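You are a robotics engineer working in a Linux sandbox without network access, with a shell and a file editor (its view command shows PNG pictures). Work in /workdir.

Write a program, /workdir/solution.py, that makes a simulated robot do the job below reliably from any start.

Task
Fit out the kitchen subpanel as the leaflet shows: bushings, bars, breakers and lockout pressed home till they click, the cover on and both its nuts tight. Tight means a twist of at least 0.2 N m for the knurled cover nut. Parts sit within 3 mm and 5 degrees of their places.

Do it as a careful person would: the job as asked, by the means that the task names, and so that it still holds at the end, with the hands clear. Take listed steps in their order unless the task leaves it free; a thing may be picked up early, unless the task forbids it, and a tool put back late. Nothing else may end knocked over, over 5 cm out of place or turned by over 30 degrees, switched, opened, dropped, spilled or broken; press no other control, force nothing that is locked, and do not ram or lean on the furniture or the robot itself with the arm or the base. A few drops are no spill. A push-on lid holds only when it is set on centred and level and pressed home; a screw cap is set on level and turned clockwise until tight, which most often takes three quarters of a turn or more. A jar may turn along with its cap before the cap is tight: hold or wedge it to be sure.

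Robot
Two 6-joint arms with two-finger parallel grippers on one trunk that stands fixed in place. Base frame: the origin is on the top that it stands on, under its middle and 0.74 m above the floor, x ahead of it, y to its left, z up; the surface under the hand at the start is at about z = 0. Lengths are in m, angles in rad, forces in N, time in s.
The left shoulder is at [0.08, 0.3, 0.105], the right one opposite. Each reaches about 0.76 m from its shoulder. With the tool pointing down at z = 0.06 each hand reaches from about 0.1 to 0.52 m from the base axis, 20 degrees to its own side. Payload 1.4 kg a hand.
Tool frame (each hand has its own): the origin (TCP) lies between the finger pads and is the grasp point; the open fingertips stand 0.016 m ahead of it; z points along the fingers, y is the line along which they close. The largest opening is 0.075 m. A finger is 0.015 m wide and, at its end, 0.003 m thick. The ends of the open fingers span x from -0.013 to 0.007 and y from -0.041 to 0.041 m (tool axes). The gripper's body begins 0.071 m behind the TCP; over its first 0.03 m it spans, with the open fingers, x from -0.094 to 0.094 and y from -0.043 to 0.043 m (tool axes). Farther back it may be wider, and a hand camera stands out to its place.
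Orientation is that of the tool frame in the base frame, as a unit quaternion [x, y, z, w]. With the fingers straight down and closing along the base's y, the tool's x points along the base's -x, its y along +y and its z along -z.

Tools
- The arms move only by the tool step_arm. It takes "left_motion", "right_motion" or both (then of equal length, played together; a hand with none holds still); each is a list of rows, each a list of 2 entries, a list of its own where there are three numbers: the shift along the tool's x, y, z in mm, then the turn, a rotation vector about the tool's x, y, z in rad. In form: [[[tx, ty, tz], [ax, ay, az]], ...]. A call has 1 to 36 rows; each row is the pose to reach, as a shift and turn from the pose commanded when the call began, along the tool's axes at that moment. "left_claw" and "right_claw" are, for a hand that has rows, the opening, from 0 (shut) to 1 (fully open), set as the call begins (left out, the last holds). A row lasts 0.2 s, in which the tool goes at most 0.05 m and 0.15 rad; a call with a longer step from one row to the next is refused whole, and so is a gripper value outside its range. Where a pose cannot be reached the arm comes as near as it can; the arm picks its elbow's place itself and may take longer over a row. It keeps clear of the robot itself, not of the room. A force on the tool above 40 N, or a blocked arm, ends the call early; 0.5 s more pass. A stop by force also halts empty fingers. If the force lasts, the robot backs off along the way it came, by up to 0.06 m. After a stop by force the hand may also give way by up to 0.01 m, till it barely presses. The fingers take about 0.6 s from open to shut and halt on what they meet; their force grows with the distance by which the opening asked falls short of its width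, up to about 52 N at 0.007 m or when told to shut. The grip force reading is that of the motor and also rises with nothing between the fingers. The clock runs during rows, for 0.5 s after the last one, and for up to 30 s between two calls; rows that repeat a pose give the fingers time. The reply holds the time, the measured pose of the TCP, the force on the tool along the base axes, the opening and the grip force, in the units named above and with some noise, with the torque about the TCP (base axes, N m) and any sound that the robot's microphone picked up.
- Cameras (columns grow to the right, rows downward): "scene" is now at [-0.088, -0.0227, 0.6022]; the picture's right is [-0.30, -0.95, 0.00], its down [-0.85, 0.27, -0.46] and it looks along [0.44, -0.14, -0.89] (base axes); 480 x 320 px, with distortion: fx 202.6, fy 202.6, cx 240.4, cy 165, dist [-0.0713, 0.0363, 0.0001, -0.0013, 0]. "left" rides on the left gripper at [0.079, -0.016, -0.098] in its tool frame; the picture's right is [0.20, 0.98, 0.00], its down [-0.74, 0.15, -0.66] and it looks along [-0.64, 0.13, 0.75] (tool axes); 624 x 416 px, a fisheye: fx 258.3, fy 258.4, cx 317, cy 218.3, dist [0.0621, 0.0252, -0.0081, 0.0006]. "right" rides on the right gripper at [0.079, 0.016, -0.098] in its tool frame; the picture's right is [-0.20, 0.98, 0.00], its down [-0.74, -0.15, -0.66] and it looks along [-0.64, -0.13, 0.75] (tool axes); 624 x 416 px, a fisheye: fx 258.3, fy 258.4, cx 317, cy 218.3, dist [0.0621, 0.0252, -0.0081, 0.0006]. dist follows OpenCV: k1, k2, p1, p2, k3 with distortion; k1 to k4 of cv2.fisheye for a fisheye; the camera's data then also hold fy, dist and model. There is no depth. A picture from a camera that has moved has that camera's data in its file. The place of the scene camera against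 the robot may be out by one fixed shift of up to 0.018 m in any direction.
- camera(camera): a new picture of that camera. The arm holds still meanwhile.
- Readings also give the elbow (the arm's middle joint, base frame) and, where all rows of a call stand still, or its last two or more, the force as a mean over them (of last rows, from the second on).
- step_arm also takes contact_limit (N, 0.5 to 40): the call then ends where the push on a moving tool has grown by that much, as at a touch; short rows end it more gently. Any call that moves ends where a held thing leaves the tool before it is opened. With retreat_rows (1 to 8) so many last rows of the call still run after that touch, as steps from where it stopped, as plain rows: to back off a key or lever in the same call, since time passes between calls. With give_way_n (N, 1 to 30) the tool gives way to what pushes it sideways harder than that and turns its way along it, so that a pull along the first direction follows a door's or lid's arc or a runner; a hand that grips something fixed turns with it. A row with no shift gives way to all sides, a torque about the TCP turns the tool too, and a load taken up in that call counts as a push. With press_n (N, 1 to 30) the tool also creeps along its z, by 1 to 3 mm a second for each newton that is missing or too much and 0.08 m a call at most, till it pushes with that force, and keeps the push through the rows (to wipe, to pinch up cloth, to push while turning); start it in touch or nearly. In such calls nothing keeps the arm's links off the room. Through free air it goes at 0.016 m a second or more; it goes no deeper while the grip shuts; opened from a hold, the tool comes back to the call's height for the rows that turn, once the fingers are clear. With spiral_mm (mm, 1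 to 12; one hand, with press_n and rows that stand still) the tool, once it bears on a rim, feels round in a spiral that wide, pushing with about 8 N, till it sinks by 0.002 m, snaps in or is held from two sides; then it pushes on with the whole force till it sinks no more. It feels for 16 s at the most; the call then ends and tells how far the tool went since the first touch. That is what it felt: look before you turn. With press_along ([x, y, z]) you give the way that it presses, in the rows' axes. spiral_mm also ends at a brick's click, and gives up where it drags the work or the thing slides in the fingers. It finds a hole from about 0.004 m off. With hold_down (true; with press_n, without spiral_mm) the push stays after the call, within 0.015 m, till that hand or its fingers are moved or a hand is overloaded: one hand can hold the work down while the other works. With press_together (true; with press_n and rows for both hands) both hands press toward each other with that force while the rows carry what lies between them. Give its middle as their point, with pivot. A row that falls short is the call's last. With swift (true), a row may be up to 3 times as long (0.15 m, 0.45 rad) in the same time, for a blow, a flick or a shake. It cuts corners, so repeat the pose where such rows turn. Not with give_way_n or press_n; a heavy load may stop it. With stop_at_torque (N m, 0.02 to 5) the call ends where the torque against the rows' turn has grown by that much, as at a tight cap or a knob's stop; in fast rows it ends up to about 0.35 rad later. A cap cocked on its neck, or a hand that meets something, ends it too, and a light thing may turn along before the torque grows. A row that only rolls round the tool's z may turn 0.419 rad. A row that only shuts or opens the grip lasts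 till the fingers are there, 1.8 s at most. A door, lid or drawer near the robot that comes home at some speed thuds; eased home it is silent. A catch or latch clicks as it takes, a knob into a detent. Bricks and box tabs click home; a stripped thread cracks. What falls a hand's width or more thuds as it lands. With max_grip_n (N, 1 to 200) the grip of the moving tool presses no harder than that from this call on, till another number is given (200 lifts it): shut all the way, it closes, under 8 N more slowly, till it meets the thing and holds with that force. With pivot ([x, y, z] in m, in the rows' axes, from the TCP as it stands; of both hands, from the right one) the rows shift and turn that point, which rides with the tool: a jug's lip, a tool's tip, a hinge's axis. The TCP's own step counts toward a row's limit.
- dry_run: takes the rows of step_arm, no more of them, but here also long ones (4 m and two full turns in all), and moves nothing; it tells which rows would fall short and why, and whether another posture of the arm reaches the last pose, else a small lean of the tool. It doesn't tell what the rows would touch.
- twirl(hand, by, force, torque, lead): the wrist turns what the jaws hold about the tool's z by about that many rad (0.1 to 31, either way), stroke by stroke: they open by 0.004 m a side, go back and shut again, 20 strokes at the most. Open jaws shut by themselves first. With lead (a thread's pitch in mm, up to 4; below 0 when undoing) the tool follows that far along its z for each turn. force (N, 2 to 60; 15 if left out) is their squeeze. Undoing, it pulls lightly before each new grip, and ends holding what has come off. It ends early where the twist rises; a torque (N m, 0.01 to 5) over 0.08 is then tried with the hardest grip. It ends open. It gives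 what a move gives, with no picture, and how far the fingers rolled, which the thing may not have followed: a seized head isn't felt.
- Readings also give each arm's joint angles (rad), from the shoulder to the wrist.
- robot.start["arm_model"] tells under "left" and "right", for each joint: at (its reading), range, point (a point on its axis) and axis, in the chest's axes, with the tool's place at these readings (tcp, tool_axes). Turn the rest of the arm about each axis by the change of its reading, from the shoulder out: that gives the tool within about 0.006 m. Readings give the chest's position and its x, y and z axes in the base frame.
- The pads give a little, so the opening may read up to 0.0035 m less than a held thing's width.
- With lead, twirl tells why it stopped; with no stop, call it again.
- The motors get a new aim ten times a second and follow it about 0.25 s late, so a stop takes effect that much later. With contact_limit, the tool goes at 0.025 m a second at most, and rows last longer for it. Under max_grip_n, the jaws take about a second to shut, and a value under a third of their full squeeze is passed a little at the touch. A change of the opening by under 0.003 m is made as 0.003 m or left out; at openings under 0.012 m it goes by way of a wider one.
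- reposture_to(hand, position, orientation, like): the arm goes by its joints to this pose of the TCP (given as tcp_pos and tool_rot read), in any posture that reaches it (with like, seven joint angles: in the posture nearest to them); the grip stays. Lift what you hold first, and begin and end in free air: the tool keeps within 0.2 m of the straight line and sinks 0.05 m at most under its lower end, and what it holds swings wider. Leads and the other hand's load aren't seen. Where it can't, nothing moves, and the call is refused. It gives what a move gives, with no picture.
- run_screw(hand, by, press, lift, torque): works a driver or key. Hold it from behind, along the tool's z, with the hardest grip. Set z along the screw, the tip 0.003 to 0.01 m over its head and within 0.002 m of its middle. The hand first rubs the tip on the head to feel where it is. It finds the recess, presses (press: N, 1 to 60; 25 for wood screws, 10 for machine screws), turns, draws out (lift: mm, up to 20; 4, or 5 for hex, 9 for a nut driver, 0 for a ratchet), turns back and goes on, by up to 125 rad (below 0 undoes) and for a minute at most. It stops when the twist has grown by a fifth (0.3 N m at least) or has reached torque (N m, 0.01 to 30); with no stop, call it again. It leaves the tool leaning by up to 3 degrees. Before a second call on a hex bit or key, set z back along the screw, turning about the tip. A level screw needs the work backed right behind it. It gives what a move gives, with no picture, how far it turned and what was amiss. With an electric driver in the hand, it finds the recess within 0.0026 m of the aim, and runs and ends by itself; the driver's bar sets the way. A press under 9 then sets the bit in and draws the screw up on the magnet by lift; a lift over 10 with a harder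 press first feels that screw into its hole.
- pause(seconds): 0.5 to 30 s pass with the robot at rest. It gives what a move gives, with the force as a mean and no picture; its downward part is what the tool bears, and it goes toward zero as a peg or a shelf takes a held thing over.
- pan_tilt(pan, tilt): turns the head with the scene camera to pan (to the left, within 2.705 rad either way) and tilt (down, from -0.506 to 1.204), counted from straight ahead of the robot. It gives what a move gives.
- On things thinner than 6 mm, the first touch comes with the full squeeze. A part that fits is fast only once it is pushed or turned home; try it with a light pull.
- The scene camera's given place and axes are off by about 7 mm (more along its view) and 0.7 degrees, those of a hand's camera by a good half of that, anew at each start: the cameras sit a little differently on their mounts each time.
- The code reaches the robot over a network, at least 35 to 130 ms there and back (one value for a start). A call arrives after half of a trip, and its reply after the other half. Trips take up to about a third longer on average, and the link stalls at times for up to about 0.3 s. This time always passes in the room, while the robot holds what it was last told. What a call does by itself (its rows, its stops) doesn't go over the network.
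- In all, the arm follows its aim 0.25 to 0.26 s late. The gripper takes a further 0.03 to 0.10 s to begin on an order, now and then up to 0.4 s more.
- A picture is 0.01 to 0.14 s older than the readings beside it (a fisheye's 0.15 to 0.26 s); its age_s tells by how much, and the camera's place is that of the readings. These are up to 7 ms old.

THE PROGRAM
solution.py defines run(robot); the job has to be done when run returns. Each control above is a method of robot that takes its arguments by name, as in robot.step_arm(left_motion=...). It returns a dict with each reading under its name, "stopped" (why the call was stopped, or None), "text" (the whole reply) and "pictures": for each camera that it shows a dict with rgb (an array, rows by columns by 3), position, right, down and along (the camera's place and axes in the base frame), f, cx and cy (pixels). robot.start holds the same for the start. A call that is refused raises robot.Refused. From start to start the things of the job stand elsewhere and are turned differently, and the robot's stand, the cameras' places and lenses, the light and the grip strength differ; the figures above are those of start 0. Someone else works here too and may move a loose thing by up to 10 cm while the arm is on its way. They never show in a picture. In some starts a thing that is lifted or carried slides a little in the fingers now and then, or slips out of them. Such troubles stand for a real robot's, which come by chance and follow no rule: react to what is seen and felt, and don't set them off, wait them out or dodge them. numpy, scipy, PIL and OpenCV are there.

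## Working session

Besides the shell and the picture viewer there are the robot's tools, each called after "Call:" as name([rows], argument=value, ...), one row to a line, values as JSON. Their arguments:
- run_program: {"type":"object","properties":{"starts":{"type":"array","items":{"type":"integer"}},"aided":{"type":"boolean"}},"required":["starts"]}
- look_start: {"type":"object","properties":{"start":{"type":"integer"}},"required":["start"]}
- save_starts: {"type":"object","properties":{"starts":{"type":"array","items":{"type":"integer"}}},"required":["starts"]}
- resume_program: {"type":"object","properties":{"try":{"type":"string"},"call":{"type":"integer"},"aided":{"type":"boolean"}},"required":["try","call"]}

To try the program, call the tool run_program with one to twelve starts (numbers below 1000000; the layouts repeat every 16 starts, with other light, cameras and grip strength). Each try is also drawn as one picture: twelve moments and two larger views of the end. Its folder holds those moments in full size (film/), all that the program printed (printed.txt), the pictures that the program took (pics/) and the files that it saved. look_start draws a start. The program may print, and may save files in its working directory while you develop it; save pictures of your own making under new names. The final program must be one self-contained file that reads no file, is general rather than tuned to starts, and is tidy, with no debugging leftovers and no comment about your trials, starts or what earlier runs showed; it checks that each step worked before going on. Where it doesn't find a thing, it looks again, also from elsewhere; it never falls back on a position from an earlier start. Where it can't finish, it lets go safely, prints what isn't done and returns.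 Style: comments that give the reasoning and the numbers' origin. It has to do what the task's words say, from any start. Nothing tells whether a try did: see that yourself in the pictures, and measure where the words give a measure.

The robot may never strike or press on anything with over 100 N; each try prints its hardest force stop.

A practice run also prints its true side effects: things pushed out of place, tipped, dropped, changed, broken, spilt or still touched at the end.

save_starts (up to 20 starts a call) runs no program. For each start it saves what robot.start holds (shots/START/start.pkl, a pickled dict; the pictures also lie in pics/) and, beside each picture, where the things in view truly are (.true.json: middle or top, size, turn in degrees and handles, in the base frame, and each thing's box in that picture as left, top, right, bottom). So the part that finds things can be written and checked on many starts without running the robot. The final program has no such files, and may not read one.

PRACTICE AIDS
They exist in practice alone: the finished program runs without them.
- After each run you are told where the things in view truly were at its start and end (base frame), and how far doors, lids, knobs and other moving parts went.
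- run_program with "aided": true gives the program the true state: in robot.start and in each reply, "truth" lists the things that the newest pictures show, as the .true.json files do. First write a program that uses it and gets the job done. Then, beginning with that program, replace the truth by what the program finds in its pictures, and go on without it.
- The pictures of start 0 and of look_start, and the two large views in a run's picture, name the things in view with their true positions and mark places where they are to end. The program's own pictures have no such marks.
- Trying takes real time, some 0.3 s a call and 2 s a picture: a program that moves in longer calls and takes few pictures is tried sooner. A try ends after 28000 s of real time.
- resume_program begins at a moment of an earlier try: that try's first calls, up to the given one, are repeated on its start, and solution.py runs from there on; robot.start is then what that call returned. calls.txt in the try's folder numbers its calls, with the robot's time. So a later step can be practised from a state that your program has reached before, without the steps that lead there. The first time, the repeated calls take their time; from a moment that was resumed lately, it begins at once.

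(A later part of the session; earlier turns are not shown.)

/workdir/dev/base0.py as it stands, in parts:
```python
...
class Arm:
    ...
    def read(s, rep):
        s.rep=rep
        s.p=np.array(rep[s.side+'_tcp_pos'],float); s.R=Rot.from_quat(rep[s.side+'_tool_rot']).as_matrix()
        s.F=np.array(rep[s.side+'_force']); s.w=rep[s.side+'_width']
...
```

Call:
run_program(starts=[264,2072,2091,272,273,274,275,276,277,278,279,280])

```text
start 264: the program ran to its end; ended at 1406 s after 810 calls; force stops 0; side effects: none; picture: runs/053_start264/film.png
truly, at the start (base frame, m): subpanel cover middle [0.274, 0.17, 0.015], turned -100.0 degrees; cable bushing middle [0.333, -0.38, 0.011], turned -69.0 degrees; cable bushing middle [0.166, -0.358, 0.011], turned -105.0 degrees; cable bushing middle [0.238, -0.46, 0.011], turned -80.0 degrees; cable bushing middle [0.209, -0.567, 0.011], turned -98.0 degrees; white neutral bar middle [0.511, 0.04, 0.011], turned -89.0 degrees; green ground bar middle [0.565, 0.031, 0.011], turned -120.0 degrees; wide main breaker middle [0.428, -0.432, 0.034], turned -84.0 degrees; yellow topped breaker middle [0.323, -0.527, 0.034], turned -86.0 degrees; blue topped breaker middle [0.334, -0.427, 0.034], turned -91.0 degrees; white topped breaker middle [0.457, -0.56, 0.034], turned -81.0 degrees; yellow topped breaker middle [0.53, -0.509, 0.034], turned -95.0 degrees; yellow topped breaker middle [0.337, -0.639, 0.034], turned -105.0 degrees; blue topped breaker middle [0.319, -0.472, 0.034], turned -89.0 degrees; knurled cover nut middle [0.506, -0.057, 0.007], turned -76.0 degrees; knurled cover nut middle [0.599, 0.125, 0.007], turned -76.0 degrees
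truly, at the end (base frame, m): subpanel cover middle [0.33, -0.201, 0.077], turned -90.0 degrees; wide main breaker middle [0.375, -0.116, 0.054], turned -90.0 degrees; yellow topped breaker middle [0.375, -0.242, 0.054], turned -91.0 degrees; blue topped breaker middle [0.375, -0.186, 0.054], turned -90.0 degrees; white topped breaker middle [0.375, -0.214, 0.054], turned -90.0 degrees; yellow topped breaker middle [0.375, -0.27, 0.054], turned -90.0 degrees; yellow topped breaker middle [0.375, -0.158, 0.054], turned -90.0 degrees; blue topped breaker middle [0.375, -0.298, 0.054], turned -90.0 degrees; knurled cover nut middle [0.3, -0.081, 0.072], turned 42.0 degrees; knurled cover nut middle [0.3, -0.319, 0.072], turned -138.0 degrees; handle lockout middle [0.365, -0.116, 0.086], turned -90.0 degrees

start 2072: the program ran to its end; ended at 1352 s after 768 calls; force stops 0; side effects: none; picture: runs/053_start2072/film.png
truly, at the start (base frame, m): subpanel cover middle [0.274, 0.17, 0.015], turned -100.0 degrees; cable bushing middle [0.333, -0.38, 0.011], turned -69.0 degrees; cable bushing middle [0.166, -0.358, 0.011], turned -105.0 degrees; cable bushing middle [0.238, -0.46, 0.011], turned -80.0 degrees; cable bushing middle [0.209, -0.567, 0.011], turned -98.0 degrees; white neutral bar middle [0.511, 0.04, 0.011], turned -89.0 degrees; green ground bar middle [0.565, 0.031, 0.011], turned -120.0 degrees; wide main breaker middle [0.428, -0.432, 0.034], turned -84.0 degrees; yellow topped breaker middle [0.323, -0.527, 0.034], turned -86.0 degrees; blue topped breaker middle [0.334, -0.427, 0.034], turned -91.0 degrees; white topped breaker middle [0.457, -0.56, 0.034], turned -81.0 degrees; yellow topped breaker middle [0.53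, -0.509, 0.034], turned -95.0 degrees; yellow topped breaker middle [0.337, -0.639, 0.034], turned -105.0 degrees; blue topped breaker middle [0.319, -0.472, 0.034], turned -89.0 degrees; knurled cover nut middle [0.506, -0.057, 0.007], turned -76.0 degrees; knurled cover nut middle [0.599, 0.125, 0.007], turned -76.0 degrees
truly, at the end (base frame, m): subpanel cover middle [0.33, -0.201, 0.077], turned -90.0 degrees; wide main breaker middle [0.375, -0.116, 0.054], turned -90.0 degrees; yellow topped breaker middle [0.375, -0.242, 0.054], turned -91.0 degrees; blue topped breaker middle [0.375, -0.186, 0.054], turned -90.0 degrees; white topped breaker middle [0.375, -0.214, 0.054], turned -90.0 degrees; yellow topped breaker middle [0.375, -0.27, 0.054], turned -90.0 degrees; yellow topped breaker middle [0.375, -0.158, 0.054], turned -90.0 degrees; blue topped breaker middle [0.375, -0.298, 0.054], turned -90.0 degrees; knurled cover nut middle [0.3, -0.081, 0.072], turned 59.0 degrees; knurled cover nut middle [0.3, -0.319, 0.072], turned -121.0 degrees; handle lockout middle [0.365, -0.116, 0.086], turned -89.0 degrees

start 2091: the program ran to its end; ended at 1437 s after 796 calls; force stops 0; side effects: none; picture: runs/053_start2091/film.png
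truly, at the start (base frame, m): subpanel cover middle [0.27, 0.202, 0.015], turned -86.0 degrees; cable bushing middle [0.162, -0.234, 0.011], turned -86.0 degrees; cable bushing middle [0.261, -0.362, 0.011], turned -81.0 degrees; cable bushing middle [0.157, -0.465, 0.011], turned -85.0 degrees; cable bushing middle [0.24, -0.548, 0.011], turned -113.0 degrees; white neutral bar middle [0.421, 0.047, 0.011], turned -97.0 degrees; green ground bar middle [0.504, 0.088, 0.011], turned -114.0 degrees; wide main breaker middle [0.44, -0.365, 0.034], turned -67.0 degrees; yellow topped breaker middle [0.314, -0.496, 0.034], turned -85.0 degrees; blue topped breaker middle [0.336, -0.377, 0.034], turned -95.0 degrees; white topped breaker middle [0.426, -0.568, 0.034], turned -61.0 degrees; yellow topped breaker middle [0.423, -0.47, 0.034], turned -103.0 degrees; yellow topped breaker middle [0.331, -0.568, 0.034], turned -88.0 degrees; blue topped breaker middle [0.322, -0.442, 0.034], turned -89.0 degrees; knurled cover nut middle [0.607, -0.021, 0.007], turned -111.0 degrees; knurled cover nut middle [0.561, 0.064, 0.007], turned -67.0 degrees
truly, at the end (base frame, m): subpanel cover middle [0.33, -0.149, 0.077], turned -90.0 degrees; cable bushing middle [0.262, -0.06, 0.018], turned -97.0 degrees; cable bushing middle [0.262, -0.18, 0.018], turned -53.0 degrees; cable bushing middle [0.262, -0.12, 0.018], turned -85.0 degrees; wide main breaker middle [0.375, -0.066, 0.054], turned -91.0 degrees; yellow topped breaker middle [0.375, -0.192, 0.054], turned -90.0 degrees; blue topped breaker middle [0.375, -0.136, 0.054], turned -90.0 degrees; white topped breaker middle [0.375, -0.164, 0.054], turned -90.0 degrees; yellow topped breaker middle [0.375, -0.108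, 0.054], turned -90.0 degrees; yellow topped breaker middle [0.375, -0.22, 0.054], turned -90.0 degrees; blue topped breaker middle [0.375, -0.248, 0.054], turned -90.0 degrees; knurled cover nut middle [0.3, -0.269, 0.072], turned -122.0 degrees; knurled cover nut middle [0.3, -0.031, 0.072], turned -40.0 degrees; handle lockout middle [0.365, -0.066, 0.086], turned 90.0 degrees

start 272: the program ran to its end; ended at 1432 s after 782 calls; force stops 0; side effects: none; picture: runs/053_start272/film.png
truly, at the start (base frame, m): subpanel cover middle [0.284, 0.178, 0.015], turned -111.0 degrees; cable bushing middle [0.182, -0.287, 0.011], turned -65.0 degrees; cable bushing middle [0.152, -0.374, 0.011], turned -94.0 degrees; cable bushing middle [0.175, -0.453, 0.011], turned -76.0 degrees; cable bushing middle [0.244, -0.588, 0.011], turned -120.0 degrees; white neutral bar middle [0.464, 0.069, 0.011], turned -77.0 degrees; green ground bar middle [0.568, 0.144, 0.011], turned -119.0 degrees; wide main breaker middle [0.425, -0.367, 0.034], turned -106.0 degrees; yellow topped breaker middle [0.326, -0.487, 0.034], turned -91.0 degrees; blue topped breaker middle [0.315, -0.335, 0.034], turned -105.0 degrees; white topped breaker middle [0.501, -0.511, 0.034], turned -99.0 degrees; yellow topped breaker middle [0.453, -0.45, 0.034], turned -99.0 degrees; yellow topped breaker middle [0.432, -0.569, 0.034], turned -78.0 degrees; blue topped breaker middle [0.314, -0.416, 0.034], turned -86.0 degrees; knurled cover nut middle [0.58, 0.051, 0.007], turned -98.0 degrees; knurled cover nut middle [0.652, 0.069, 0.007], turned -125.0 degrees
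truly, at the end (base frame, m): subpanel cover middle [0.329, -0.151, 0.077], turned -90.0 degrees; wide main breaker middle [0.375, -0.066, 0.054], turned -90.0 degrees; yellow topped breaker middle [0.375, -0.192, 0.054], turned -90.0 degrees; blue topped breaker middle [0.375, -0.136, 0.054], turned -90.0 degrees; white topped breaker middle [0.375, -0.164, 0.054], turned -90.0 degrees; yellow topped breaker middle [0.375, -0.108, 0.054], turned -90.0 degrees; yellow topped breaker middle [0.375, -0.22, 0.054], turned -89.0 degrees; blue topped breaker middle [0.375, -0.248, 0.054], turned -90.0 degrees; knurled cover nut middle [0.3, -0.269, 0.072], turned 150.0 degrees; knurled cover nut middle [0.3, -0.031, 0.072], turned 96.0 degrees; handle lockout middle [0.365, -0.066, 0.086], turned 90.0 degrees

start 273: the program ran to its end; ended at 1517 s after 870 calls; force stops 4, the hardest at 43 N; side effects: none; picture: runs/053_start273/film.png
truly, at the start (base frame, m): subpanel cover middle [0.309, 0.168, 0.015], turned -99.0 degrees; cable bushing middle [0.132, -0.349, 0.011], turned -78.0 degrees; cable bushing middle [0.258, -0.471, 0.011], turned -60.0 degrees; cable bushing middle [0.174, -0.457, 0.011], turned -54.0 degrees; cable bushing middle [0.147, -0.527, 0.011], turned -93.0 degrees; white neutral bar middle [0.551, 0.0, 0.011], turned -91.0 degrees; green ground bar middle [0.516, 0.121, 0.011], turned -68.0 degrees; wide main breaker middle [0.429, -0.396, 0.034], turned -102.0 degrees; yellow topped breaker middle [0.31, -0.532, 0.034], turned -92.0 degrees; blue topped breaker middle [0.32, -0.402, 0.034], turned -79.0 degrees; white topped breaker middle [0.428, -0.597, 0.034], turned -86.0 degrees; yellow topped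 breaker middle [0.437, -0.485, 0.034], turned -92.0 degrees; yellow topped breaker middle [0.331, -0.624, 0.034], turned -77.0 degrees; blue topped breaker middle [0.344, -0.474, 0.034], turned -97.0 degrees; knurled cover nut middle [0.591, 0.021, 0.007], turned -58.0 degrees; knurled cover nut middle [0.58, 0.113, 0.007], turned -110.0 degrees
truly, at the end (base frame, m): subpanel cover middle [0.331, -0.201, 0.077], turned -90.0 degrees; wide main breaker middle [0.375, -0.116, 0.054], turned -90.0 degrees; yellow topped breaker middle [0.375, -0.242, 0.054], turned -90.0 degrees; blue topped breaker middle [0.375, -0.298, 0.054], turned -90.0 degrees; white topped breaker middle [0.375, -0.214, 0.054], turned -90.0 degrees; yellow topped breaker middle [0.375, -0.158, 0.054], turned -90.0 degrees; yellow topped breaker middle [0.375, -0.27, 0.054], turned -90.0 degrees; blue topped breaker middle [0.375, -0.186, 0.054], turned -91.0 degrees; knurled cover nut middle [0.3, -0.319, 0.072], turned -66.0 degrees; knurled cover nut middle [0.3, -0.081, 0.072], turned 115.0 degrees; handle lockout middle [0.365, -0.116, 0.086], turned 90.0 degrees

start 274: the program ran to its end; ended at 1404 s after 783 calls; force stops 1, the hardest at 41 N; side effects: none; picture: runs/053_start274/film.png
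truly, at the start (base frame, m): subpanel cover middle [0.315, 0.158, 0.015], turned -81.0 degrees; cable bushing middle [0.197, -0.277, 0.011], turned -120.0 degrees; cable bushing middle [0.182, -0.394, 0.011], turned -117.0 degrees; cable bushing middle [0.221, -0.474, 0.011], turned -79.0 degrees; cable bushing middle [0.15, -0.52, 0.011], turned -103.0 degrees; white neutral bar middle [0.498, 0.04, 0.011], turned -95.0 degrees; green ground bar middle [0.554, 0.035, 0.011], turned -121.0 degrees; wide main breaker middle [0.425, -0.422, 0.034], turned -105.0 degrees; yellow topped breaker middle [0.343, -0.551, 0.034], turned -90.0 degrees; blue topped breaker middle [0.32, -0.422, 0.034], turned -100.0 degrees; white topped breaker middle [0.46, -0.59, 0.034], turned -117.0 degrees; yellow topped breaker middle [0.487, -0.496, 0.034], turned -104.0 degrees; yellow topped breaker middle [0.358, -0.624, 0.034], turned -91.0 degrees; blue topped breaker middle [0.343, -0.492, 0.034], turned -100.0 degrees; knurled cover nut middle [0.474, -0.07, 0.007], turned -80.0 degrees; knurled cover nut middle [0.582, 0.106, 0.007], turned -76.0 degrees
truly, at the end (base frame, m): subpanel cover middle [0.33, -0.201, 0.077], turned -90.0 degrees; wide main breaker middle [0.375, -0.116, 0.054], turned -90.0 degrees; yellow topped breaker middle [0.375, -0.158, 0.054], turned -90.0 degrees; blue topped breaker middle [0.375, -0.186, 0.054], turned -90.0 degrees; white topped breaker middle [0.375, -0.214, 0.054], turned -90.0 degrees; yellow topped breaker middle [0.375, -0.27, 0.054], turned -90.0 degrees; yellow topped breaker middle [0.375, -0.242, 0.054], turned -90.0 degrees; blue topped breaker middle [0.375, -0.298, 0.054], turned -90.0 degrees; knurled cover nut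 middle [0.3, -0.081, 0.072], turned 7.0 degrees; knurled cover nut middle [0.3, -0.319, 0.072], turned -124.0 degrees; handle lockout middle [0.365, -0.116, 0.086], turned 90.0 degrees

start 275: the program ran to its end; ended at 1492 s after 837 calls; force stops 0; side effects: none; picture: runs/053_start275/film.png
truly, at the start (base frame, m): subpanel cover middle [0.279, 0.16, 0.015], turned -79.0 degrees; cable bushing middle [0.199, -0.358, 0.011], turned -83.0 degrees; cable bushing middle [0.172, -0.46, 0.011], turned -80.0 degrees; cable bushing middle [0.241, -0.462, 0.011], turned -70.0 degrees; cable bushing middle [0.17, -0.535, 0.011], turned -72.0 degrees; white neutral bar middle [0.456, -0.031, 0.011], turned -124.0 degrees; green ground bar middle [0.46, 0.202, 0.011], turned -90.0 degrees; wide main breaker middle [0.471, -0.376, 0.034], turned -97.0 degrees; yellow topped breaker middle [0.323, -0.524, 0.034], turned -87.0 degrees; blue topped breaker middle [0.351, -0.394, 0.034], turned -115.0 degrees; white topped breaker middle [0.418, -0.603, 0.034], turned -129.0 degrees; yellow topped breaker middle [0.476, -0.479, 0.034], turned -66.0 degrees; yellow topped breaker middle [0.322, -0.596, 0.034], turned -89.0 degrees; blue topped breaker middle [0.338, -0.449, 0.034], turned -91.0 degrees; knurled cover nut middle [0.554, 0.054, 0.007], turned -120.0 degrees; knurled cover nut middle [0.649, 0.005, 0.007], turned -60.0 degrees
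truly, at the end (base frame, m): subpanel cover middle [0.331, -0.201, 0.077], turned -90.0 degrees; wide main breaker middle [0.375, -0.116, 0.054], turned -90.0 degrees; yellow topped breaker middle [0.375, -0.158, 0.054], turned -90.0 degrees; blue topped breaker middle [0.375, -0.186, 0.054], turned -89.0 degrees; white topped breaker middle [0.375, -0.214, 0.054], turned -90.0 degrees; yellow topped breaker middle [0.375, -0.27, 0.054], turned -90.0 degrees; yellow topped breaker middle [0.375, -0.242, 0.054], turned -90.0 degrees; blue topped breaker middle [0.375, -0.298, 0.054], turned -90.0 degrees; knurled cover nut middle [0.3, -0.319, 0.072], turned 108.0 degrees; knurled cover nut middle [0.3, -0.081, 0.072], turned -25.0 degrees; handle lockout middle [0.365, -0.116, 0.086], turned -89.0 degrees

start 276: the program ran to its end; ended at 1429 s after 770 calls; force stops 0; side effects: none; picture: runs/053_start276/film.png
truly, at the start (base frame, m): subpanel cover middle [0.322, 0.167, 0.015], turned -79.0 degrees; cable bushing middle [0.264, -0.354, 0.011], turned -123.0 degrees; cable bushing middle [0.198, -0.455, 0.011], turned -104.0 degrees; cable bushing middle [0.138, -0.484, 0.011], turned -109.0 degrees; cable bushing middle [0.115, -0.579, 0.011], turned -109.0 degrees; white neutral bar middle [0.568, -0.056, 0.011], turned -92.0 degrees; green ground bar middle [0.55, 0.124, 0.011], turned -116.0 degrees; wide main breaker middle [0.429, -0.431, 0.034], turned -101.0 degrees; yellow topped breaker middle [0.323, -0.54, 0.034], turned -94.0 degrees; blue topped breaker middle [0.32, -0.414, 0.034], turned -83.0 degrees; white topped breaker middle [0.427, -0.581, 0.034], turned -110.0 degrees; yellow topped breaker middle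 [0.426, -0.517, 0.034], turned -101.0 degrees; yellow topped breaker middle [0.327, -0.596, 0.034], turned -86.0 degrees; blue topped breaker middle [0.314, -0.484, 0.034], turned -69.0 degrees; knurled cover nut middle [0.6, 0.038, 0.007], turned -62.0 degrees; knurled cover nut middle [0.675, 0.028, 0.007], turned -54.0 degrees
truly, at the end (base frame, m): subpanel cover middle [0.329, -0.201, 0.077], turned -90.0 degrees; wide main breaker middle [0.375, -0.116, 0.054], turned -90.0 degrees; yellow topped breaker middle [0.375, -0.242, 0.054], turned -90.0 degrees; blue topped breaker middle [0.375, -0.186, 0.054], turned -90.0 degrees; white topped breaker middle [0.375, -0.214, 0.054], turned -90.0 degrees; yellow topped breaker middle [0.375, -0.158, 0.054], turned -90.0 degrees; yellow topped breaker middle [0.375, -0.27, 0.054], turned -90.0 degrees; blue topped breaker middle [0.375, -0.298, 0.054], turned -90.0 degrees; knurled cover nut middle [0.3, -0.081, 0.072], turned -14.0 degrees; knurled cover nut middle [0.3, -0.319, 0.072], turned -109.0 degrees; handle lockout middle [0.365, -0.116, 0.086], turned -89.0 degrees

start 277: the program ran to its end; ended at 1534 s after 859 calls; force stops 0; side effects: none; picture: runs/053_start277/film.png
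truly, at the start (base frame, m): subpanel cover middle [0.28, 0.171, 0.015], turned -75.0 degrees; cable bushing middle [0.219, -0.399, 0.011], turned -111.0 degrees; cable bushing middle [0.23, -0.47, 0.011], turned -58.0 degrees; cable bushing middle [0.153, -0.475, 0.011], turned -101.0 degrees; cable bushing middle [0.251, -0.619, 0.011], turned -96.0 degrees; white neutral bar middle [0.537, 0.033, 0.011], turned -79.0 degrees; green ground bar middle [0.553, 0.131, 0.011], turned -83.0 degrees; wide main breaker middle [0.421, -0.405, 0.034], turned -101.0 degrees; yellow topped breaker middle [0.311, -0.535, 0.034], turned -98.0 degrees; blue topped breaker middle [0.314, -0.417, 0.034], turned -92.0 degrees; white topped breaker middle [0.473, -0.602, 0.034], turned -65.0 degrees; yellow topped breaker middle [0.431, -0.519, 0.034], turned -80.0 degrees; yellow topped breaker middle [0.374, -0.63, 0.034], turned -108.0 degrees; blue topped breaker middle [0.335, -0.485, 0.034], turned -95.0 degrees; knurled cover nut middle [0.448, 0.11, 0.007], turned -95.0 degrees; knurled cover nut middle [0.664, 0.026, 0.007], turned -89.0 degrees
truly, at the end (base frame, m): subpanel cover middle [0.33, -0.201, 0.077], turned -90.0 degrees; wide main breaker middle [0.375, -0.116, 0.054], turned -90.0 degrees; yellow topped breaker middle [0.375, -0.158, 0.054], turned -90.0 degrees; blue topped breaker middle [0.375, -0.186, 0.054], turned -90.0 degrees; white topped breaker middle [0.375, -0.214, 0.054], turned -90.0 degrees; yellow topped breaker middle [0.375, -0.242, 0.054], turned -90.0 degrees; yellow topped breaker middle [0.375, -0.27, 0.054], turned -90.0 degrees; blue topped breaker middle [0.375, -0.298, 0.054], turned -90.0 degrees; knurled cover nut middle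 [0.3, -0.081, 0.072], turned -113.0 degrees; knurled cover nut middle [0.3, -0.319, 0.072], turned 87.0 degrees; handle lockout middle [0.365, -0.116, 0.086], turned 90.0 degrees

start 278: the program ran to its end; ended at 1315 s after 746 calls; force stops 0; side effects: none; picture: runs/053_start278/film.png
truly, at the start (base frame, m): subpanel cover middle [0.214, -0.046, 0.015], turned -114.0 degrees; cable bushing middle [0.225, -0.486, 0.011], turned -91.0 degrees; cable bushing middle [0.181, -0.55, 0.011], turned -91.0 degrees; cable bushing middle [0.144, -0.624, 0.011], turned -125.0 degrees; cable bushing middle [0.222, -0.72, 0.011], turned -72.0 degrees; white neutral bar middle [0.537, -0.105, 0.011], turned -87.0 degrees; green ground bar middle [0.424, 0.114, 0.011], turned -73.0 degrees; wide main breaker middle [0.425, -0.501, 0.034], turned -102.0 degrees; yellow topped breaker middle [0.327, -0.629, 0.034], turned -87.0 degrees; blue topped breaker middle [0.321, -0.517, 0.034], turned -89.0 degrees; white topped breaker middle [0.423, -0.717, 0.034], turned -101.0 degrees; yellow topped breaker middle [0.424, -0.614, 0.034], turned -97.0 degrees; yellow topped breaker middle [0.316, -0.683, 0.034], turned -91.0 degrees; blue topped breaker middle [0.332, -0.567, 0.034], turned -88.0 degrees; knurled cover nut middle [0.456, -0.164, 0.007], turned -78.0 degrees; knurled cover nut middle [0.596, -0.024, 0.007], turned -129.0 degrees
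truly, at the end (base frame, m): subpanel cover middle [0.33, -0.301, 0.077], turned -90.0 degrees; wide main breaker middle [0.375, -0.216, 0.054], turned -90.0 degrees; yellow topped breaker middle [0.375, -0.258, 0.054], turned -90.0 degrees; blue topped breaker middle [0.375, -0.286, 0.054], turned -90.0 degrees; white topped breaker middle [0.375, -0.314, 0.054], turned -90.0 degrees; yellow topped breaker middle [0.375, -0.37, 0.054], turned -90.0 degrees; yellow topped breaker middle [0.375, -0.342, 0.054], turned -90.0 degrees; blue topped breaker middle [0.375, -0.398, 0.054], turned -90.0 degrees; knurled cover nut middle [0.3, -0.181, 0.072], turned -49.0 degrees; knurled cover nut middle [0.3, -0.419, 0.072], turned 14.0 degrees; handle lockout middle [0.365, -0.216, 0.086], turned 89.0 degrees

start 279: the program ran to its end; ended at 1346 s after 727 calls; force stops 0; side effects: none; picture: runs/053_start279/film.png
truly, at the start (base frame, m): subpanel cover middle [0.287, 0.161, 0.015], turned -79.0 degrees; cable bushing middle [0.187, -0.324, 0.011], turned -74.0 degrees; cable bushing middle [0.144, -0.463, 0.011], turned -127.0 degrees; cable bushing middle [0.209, -0.536, 0.011], turned -109.0 degrees; cable bushing middle [0.146, -0.598, 0.011], turned -80.0 degrees; white neutral bar middle [0.459, 0.027, 0.011], turned -112.0 degrees; green ground bar middle [0.537, 0.121, 0.011], turned -69.0 degrees; wide main breaker middle [0.453, -0.392, 0.034], turned -79.0 degrees; yellow topped breaker middle [0.336, -0.531, 0.034], turned -101.0 degrees; blue topped breaker middle [0.328, -0.377, 0.034], turned -58.0 degrees; white topped breaker middle [0.455, -0.598, 0.034], turned -87.0 degrees; yellow topped breaker middle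 [0.47, -0.458, 0.034], turned -87.0 degrees; yellow topped breaker middle [0.433, -0.53, 0.034], turned -83.0 degrees; blue topped breaker middle [0.376, -0.47, 0.034], turned -95.0 degrees; knurled cover nut middle [0.595, -0.028, 0.007], turned -122.0 degrees; knurled cover nut middle [0.572, 0.05, 0.007], turned -102.0 degrees
truly, at the end (base frame, m): subpanel cover middle [0.329, -0.2, 0.077], turned -90.0 degrees; wide main breaker middle [0.375, -0.116, 0.054], turned -90.0 degrees; yellow topped breaker middle [0.375, -0.158, 0.054], turned -90.0 degrees; blue topped breaker middle [0.375, -0.298, 0.054], turned -90.0 degrees; white topped breaker middle [0.375, -0.214, 0.054], turned -90.0 degrees; yellow topped breaker middle [0.375, -0.27, 0.054], turned -89.0 degrees; yellow topped breaker middle [0.375, -0.242, 0.054], turned -90.0 degrees; blue topped breaker middle [0.375, -0.186, 0.054], turned -90.0 degrees; knurled cover nut middle [0.3, -0.319, 0.072], turned 35.0 degrees; knurled cover nut middle [0.3, -0.081, 0.072], turned -73.0 degrees; handle lockout middle [0.365, -0.116, 0.086], turned 90.0 degrees

start 280: the program ran to its end; ended at 1351 s after 744 calls; force stops 0; side effects: none; picture: runs/053_start280/film.png
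truly, at the start (base frame, m): subpanel cover middle [0.274, 0.17, 0.015], turned -100.0 degrees; cable bushing middle [0.333, -0.38, 0.011], turned -69.0 degrees; cable bushing middle [0.166, -0.358, 0.011], turned -105.0 degrees; cable bushing middle [0.238, -0.46, 0.011], turned -80.0 degrees; cable bushing middle [0.209, -0.567, 0.011], turned -98.0 degrees; white neutral bar middle [0.511, 0.04, 0.011], turned -89.0 degrees; green ground bar middle [0.565, 0.031, 0.011], turned -120.0 degrees; wide main breaker middle [0.428, -0.432, 0.034], turned -84.0 degrees; yellow topped breaker middle [0.323, -0.527, 0.034], turned -86.0 degrees; blue topped breaker middle [0.334, -0.427, 0.034], turned -91.0 degrees; white topped breaker middle [0.457, -0.56, 0.034], turned -81.0 degrees; yellow topped breaker middle [0.53, -0.509, 0.034], turned -95.0 degrees; yellow topped breaker middle [0.337, -0.639, 0.034], turned -105.0 degrees; blue topped breaker middle [0.319, -0.472, 0.034], turned -89.0 degrees; knurled cover nut middle [0.506, -0.057, 0.007], turned -76.0 degrees; knurled cover nut middle [0.599, 0.125, 0.007], turned -76.0 degrees
truly, at the end (base frame, m): subpanel cover middle [0.33, -0.2, 0.077], turned -90.0 degrees; wide main breaker middle [0.375, -0.116, 0.054], turned -90.0 degrees; yellow topped breaker middle [0.375, -0.242, 0.054], turned -90.0 degrees; blue topped breaker middle [0.375, -0.186, 0.054], turned -90.0 degrees; white topped breaker middle [0.375, -0.214, 0.054], turned -90.0 degrees; yellow topped breaker middle [0.375, -0.27, 0.054], turned -89.0 degrees; yellow topped breaker middle [0.375, -0.158, 0.054], turned -89.0 degrees; blue topped breaker middle [0.375, -0.298, 0.054], turned -90.0 degrees; knurled cover nut middle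 [0.3, -0.081, 0.072], turned 56.0 degrees; knurled cover nut middle [0.3, -0.319, 0.072], turned -120.0 degrees; handle lockout middle [0.365, -0.116, 0.086], turned -89.0 degrees
```

```bash
cd /workdir; cp -r src src_053; N=14 python dev/sum.py 053 | grep -v "lowered\|SLID\|set down at" | cut -c1-130 | head -70
```

```text
## 053_start2072
<16 lockout> [1352s p125 m643] FINISHED 17
## 053_start2091
<16 lockout> [1437s p138 m658] FINISHED 17
## 053_start264
<15 nut> [1096s p111 m542] note left stopped in row 7 (left hand): the held thing left the tool ['stopped in row 7 (left hand): th
   [1096s p111 m542] TROUBLE the nut has slipped out
   [1406s p131 m679] FINISHED 17
## 053_start272
<16 lockout> [1432s p126 m656] FINISHED 17
## 053_start273
<3 bushing> [289s p33 m92] raked [ 9.3 -45.6 -14.4] [-2.4 5.2 4.2]
<4 neutral> [392s p46 m143] note right stopped in row 3: the force on the tool passed its limit at 40 N ['stopped in row 3: the fo
   [413s p50 m158] DONE neutral in place 0
   [522s p63 m213] note right stopped in row 4: the force on the tool passed its limit at 40 N ['stopped in row 4: the force on th
   [551s p68 m235] note right stopped in row 3: the force on the tool passed its limit at 40 N ['stopped in row 3: the force on th
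<14 nut> [978s p125 m488] TROUBLE the nut isn't where it was
<16 lockout> [1517s p154 m716] FINISHED 17
## 053_start274
<6 main> [532s p64 m221] note right stopped in row 6: the held thing left the tool ['stopped in row 6: the held thing left the too
   [532s p64 m221] TROUBLE the main has slipped out
<8 blue> [672s p81 m299] note right stopped in row 4: the force on the tool passed its limit at 41 N ['stopped in row 4: the force
   [688s p82 m311] on top [-0.7 -1.1 1.9] [-4. -2.1 -1.1]
   [1404s p130 m653] FINISHED 17
## 053_start275
<4 neutral> [299s p36 m118] UNSEEN neutral
<9 white> [639s p77 m296] note right stopped in row 5: the held thing left the tool ['stopped in row 5: the held thing left the to
   [639s p77 m296] TROUBLE the white has slipped out
<11 yellow> [751s p91 m362] note right stopped in row 5: the held thing left the tool ['stopped in row 5: the held thing left the 
   [751s p91 m362] TROUBLE the yellow has slipped out
<14 nut> [901s p111 m432] TROUBLE the nut isn't where it was
<15 nut> [1194s p128 m567] TROUBLE the fingers don't get down beside the nut
   [1492s p147 m690] FINISHED 17
## 053_start276
<15 nut> [1130s p109 m516] raked [-42.7 50.7 0.5] [ 5.5 -2.4 5.3]
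<16 lockout> [1429s p128 m642] FINISHED 17
## 053_start277
<8 blue> [668s p75 m308] on top [-0.2 -0.5 1.7] [-0.3 0.5 1.9]
<13 cover> [892s p99 m444] note right stopped in row 4: the held thing left the tool ['stopped in row 4: the held thing left the t
   [892s p99 m444] TROUBLE the cover has slipped out
<15 nut> [1223s p121 m578] raked [-44.3 49.7 0.6] [ 2.1 -1.8 6.4]
   [1534s p141 m718] FINISHED 17
## 053_start278
<9 white> [587s p71 m274] note right stopped in row 6: the held thing left the tool ['stopped in row 6: the held thing left the to
   [587s p71 m274] TROUBLE the white has slipped out
<16 lockout> [1315s p123 m623] FINISHED 17
## 053_start279
   [1346s p120 m607] FINISHED 17
## 053_start280
<16 lockout> [1351s p125 m619] FINISHED 17
```

```bash
cd /workdir && cat dev/final.sh && bash dev/final.sh && wc solution.py && python -c "import ast;ast.parse(open('solution.py').read())" && grep -n -i -E "dev|trial|start [0-9]|truth|open\(" solution.py | head -20
```

```text
#!/bin/bash
# final.sh : the program as delivered
cd /workdir; (cat dev/header.txt; cat src/*.py | grep -v '#DEV$') > solution.py; python -m py_compile solution.py && grep -c "dev_" solution.py; wc -l solution.py
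0
2580 solution.py
  2580  19342 144246 solution.py
```

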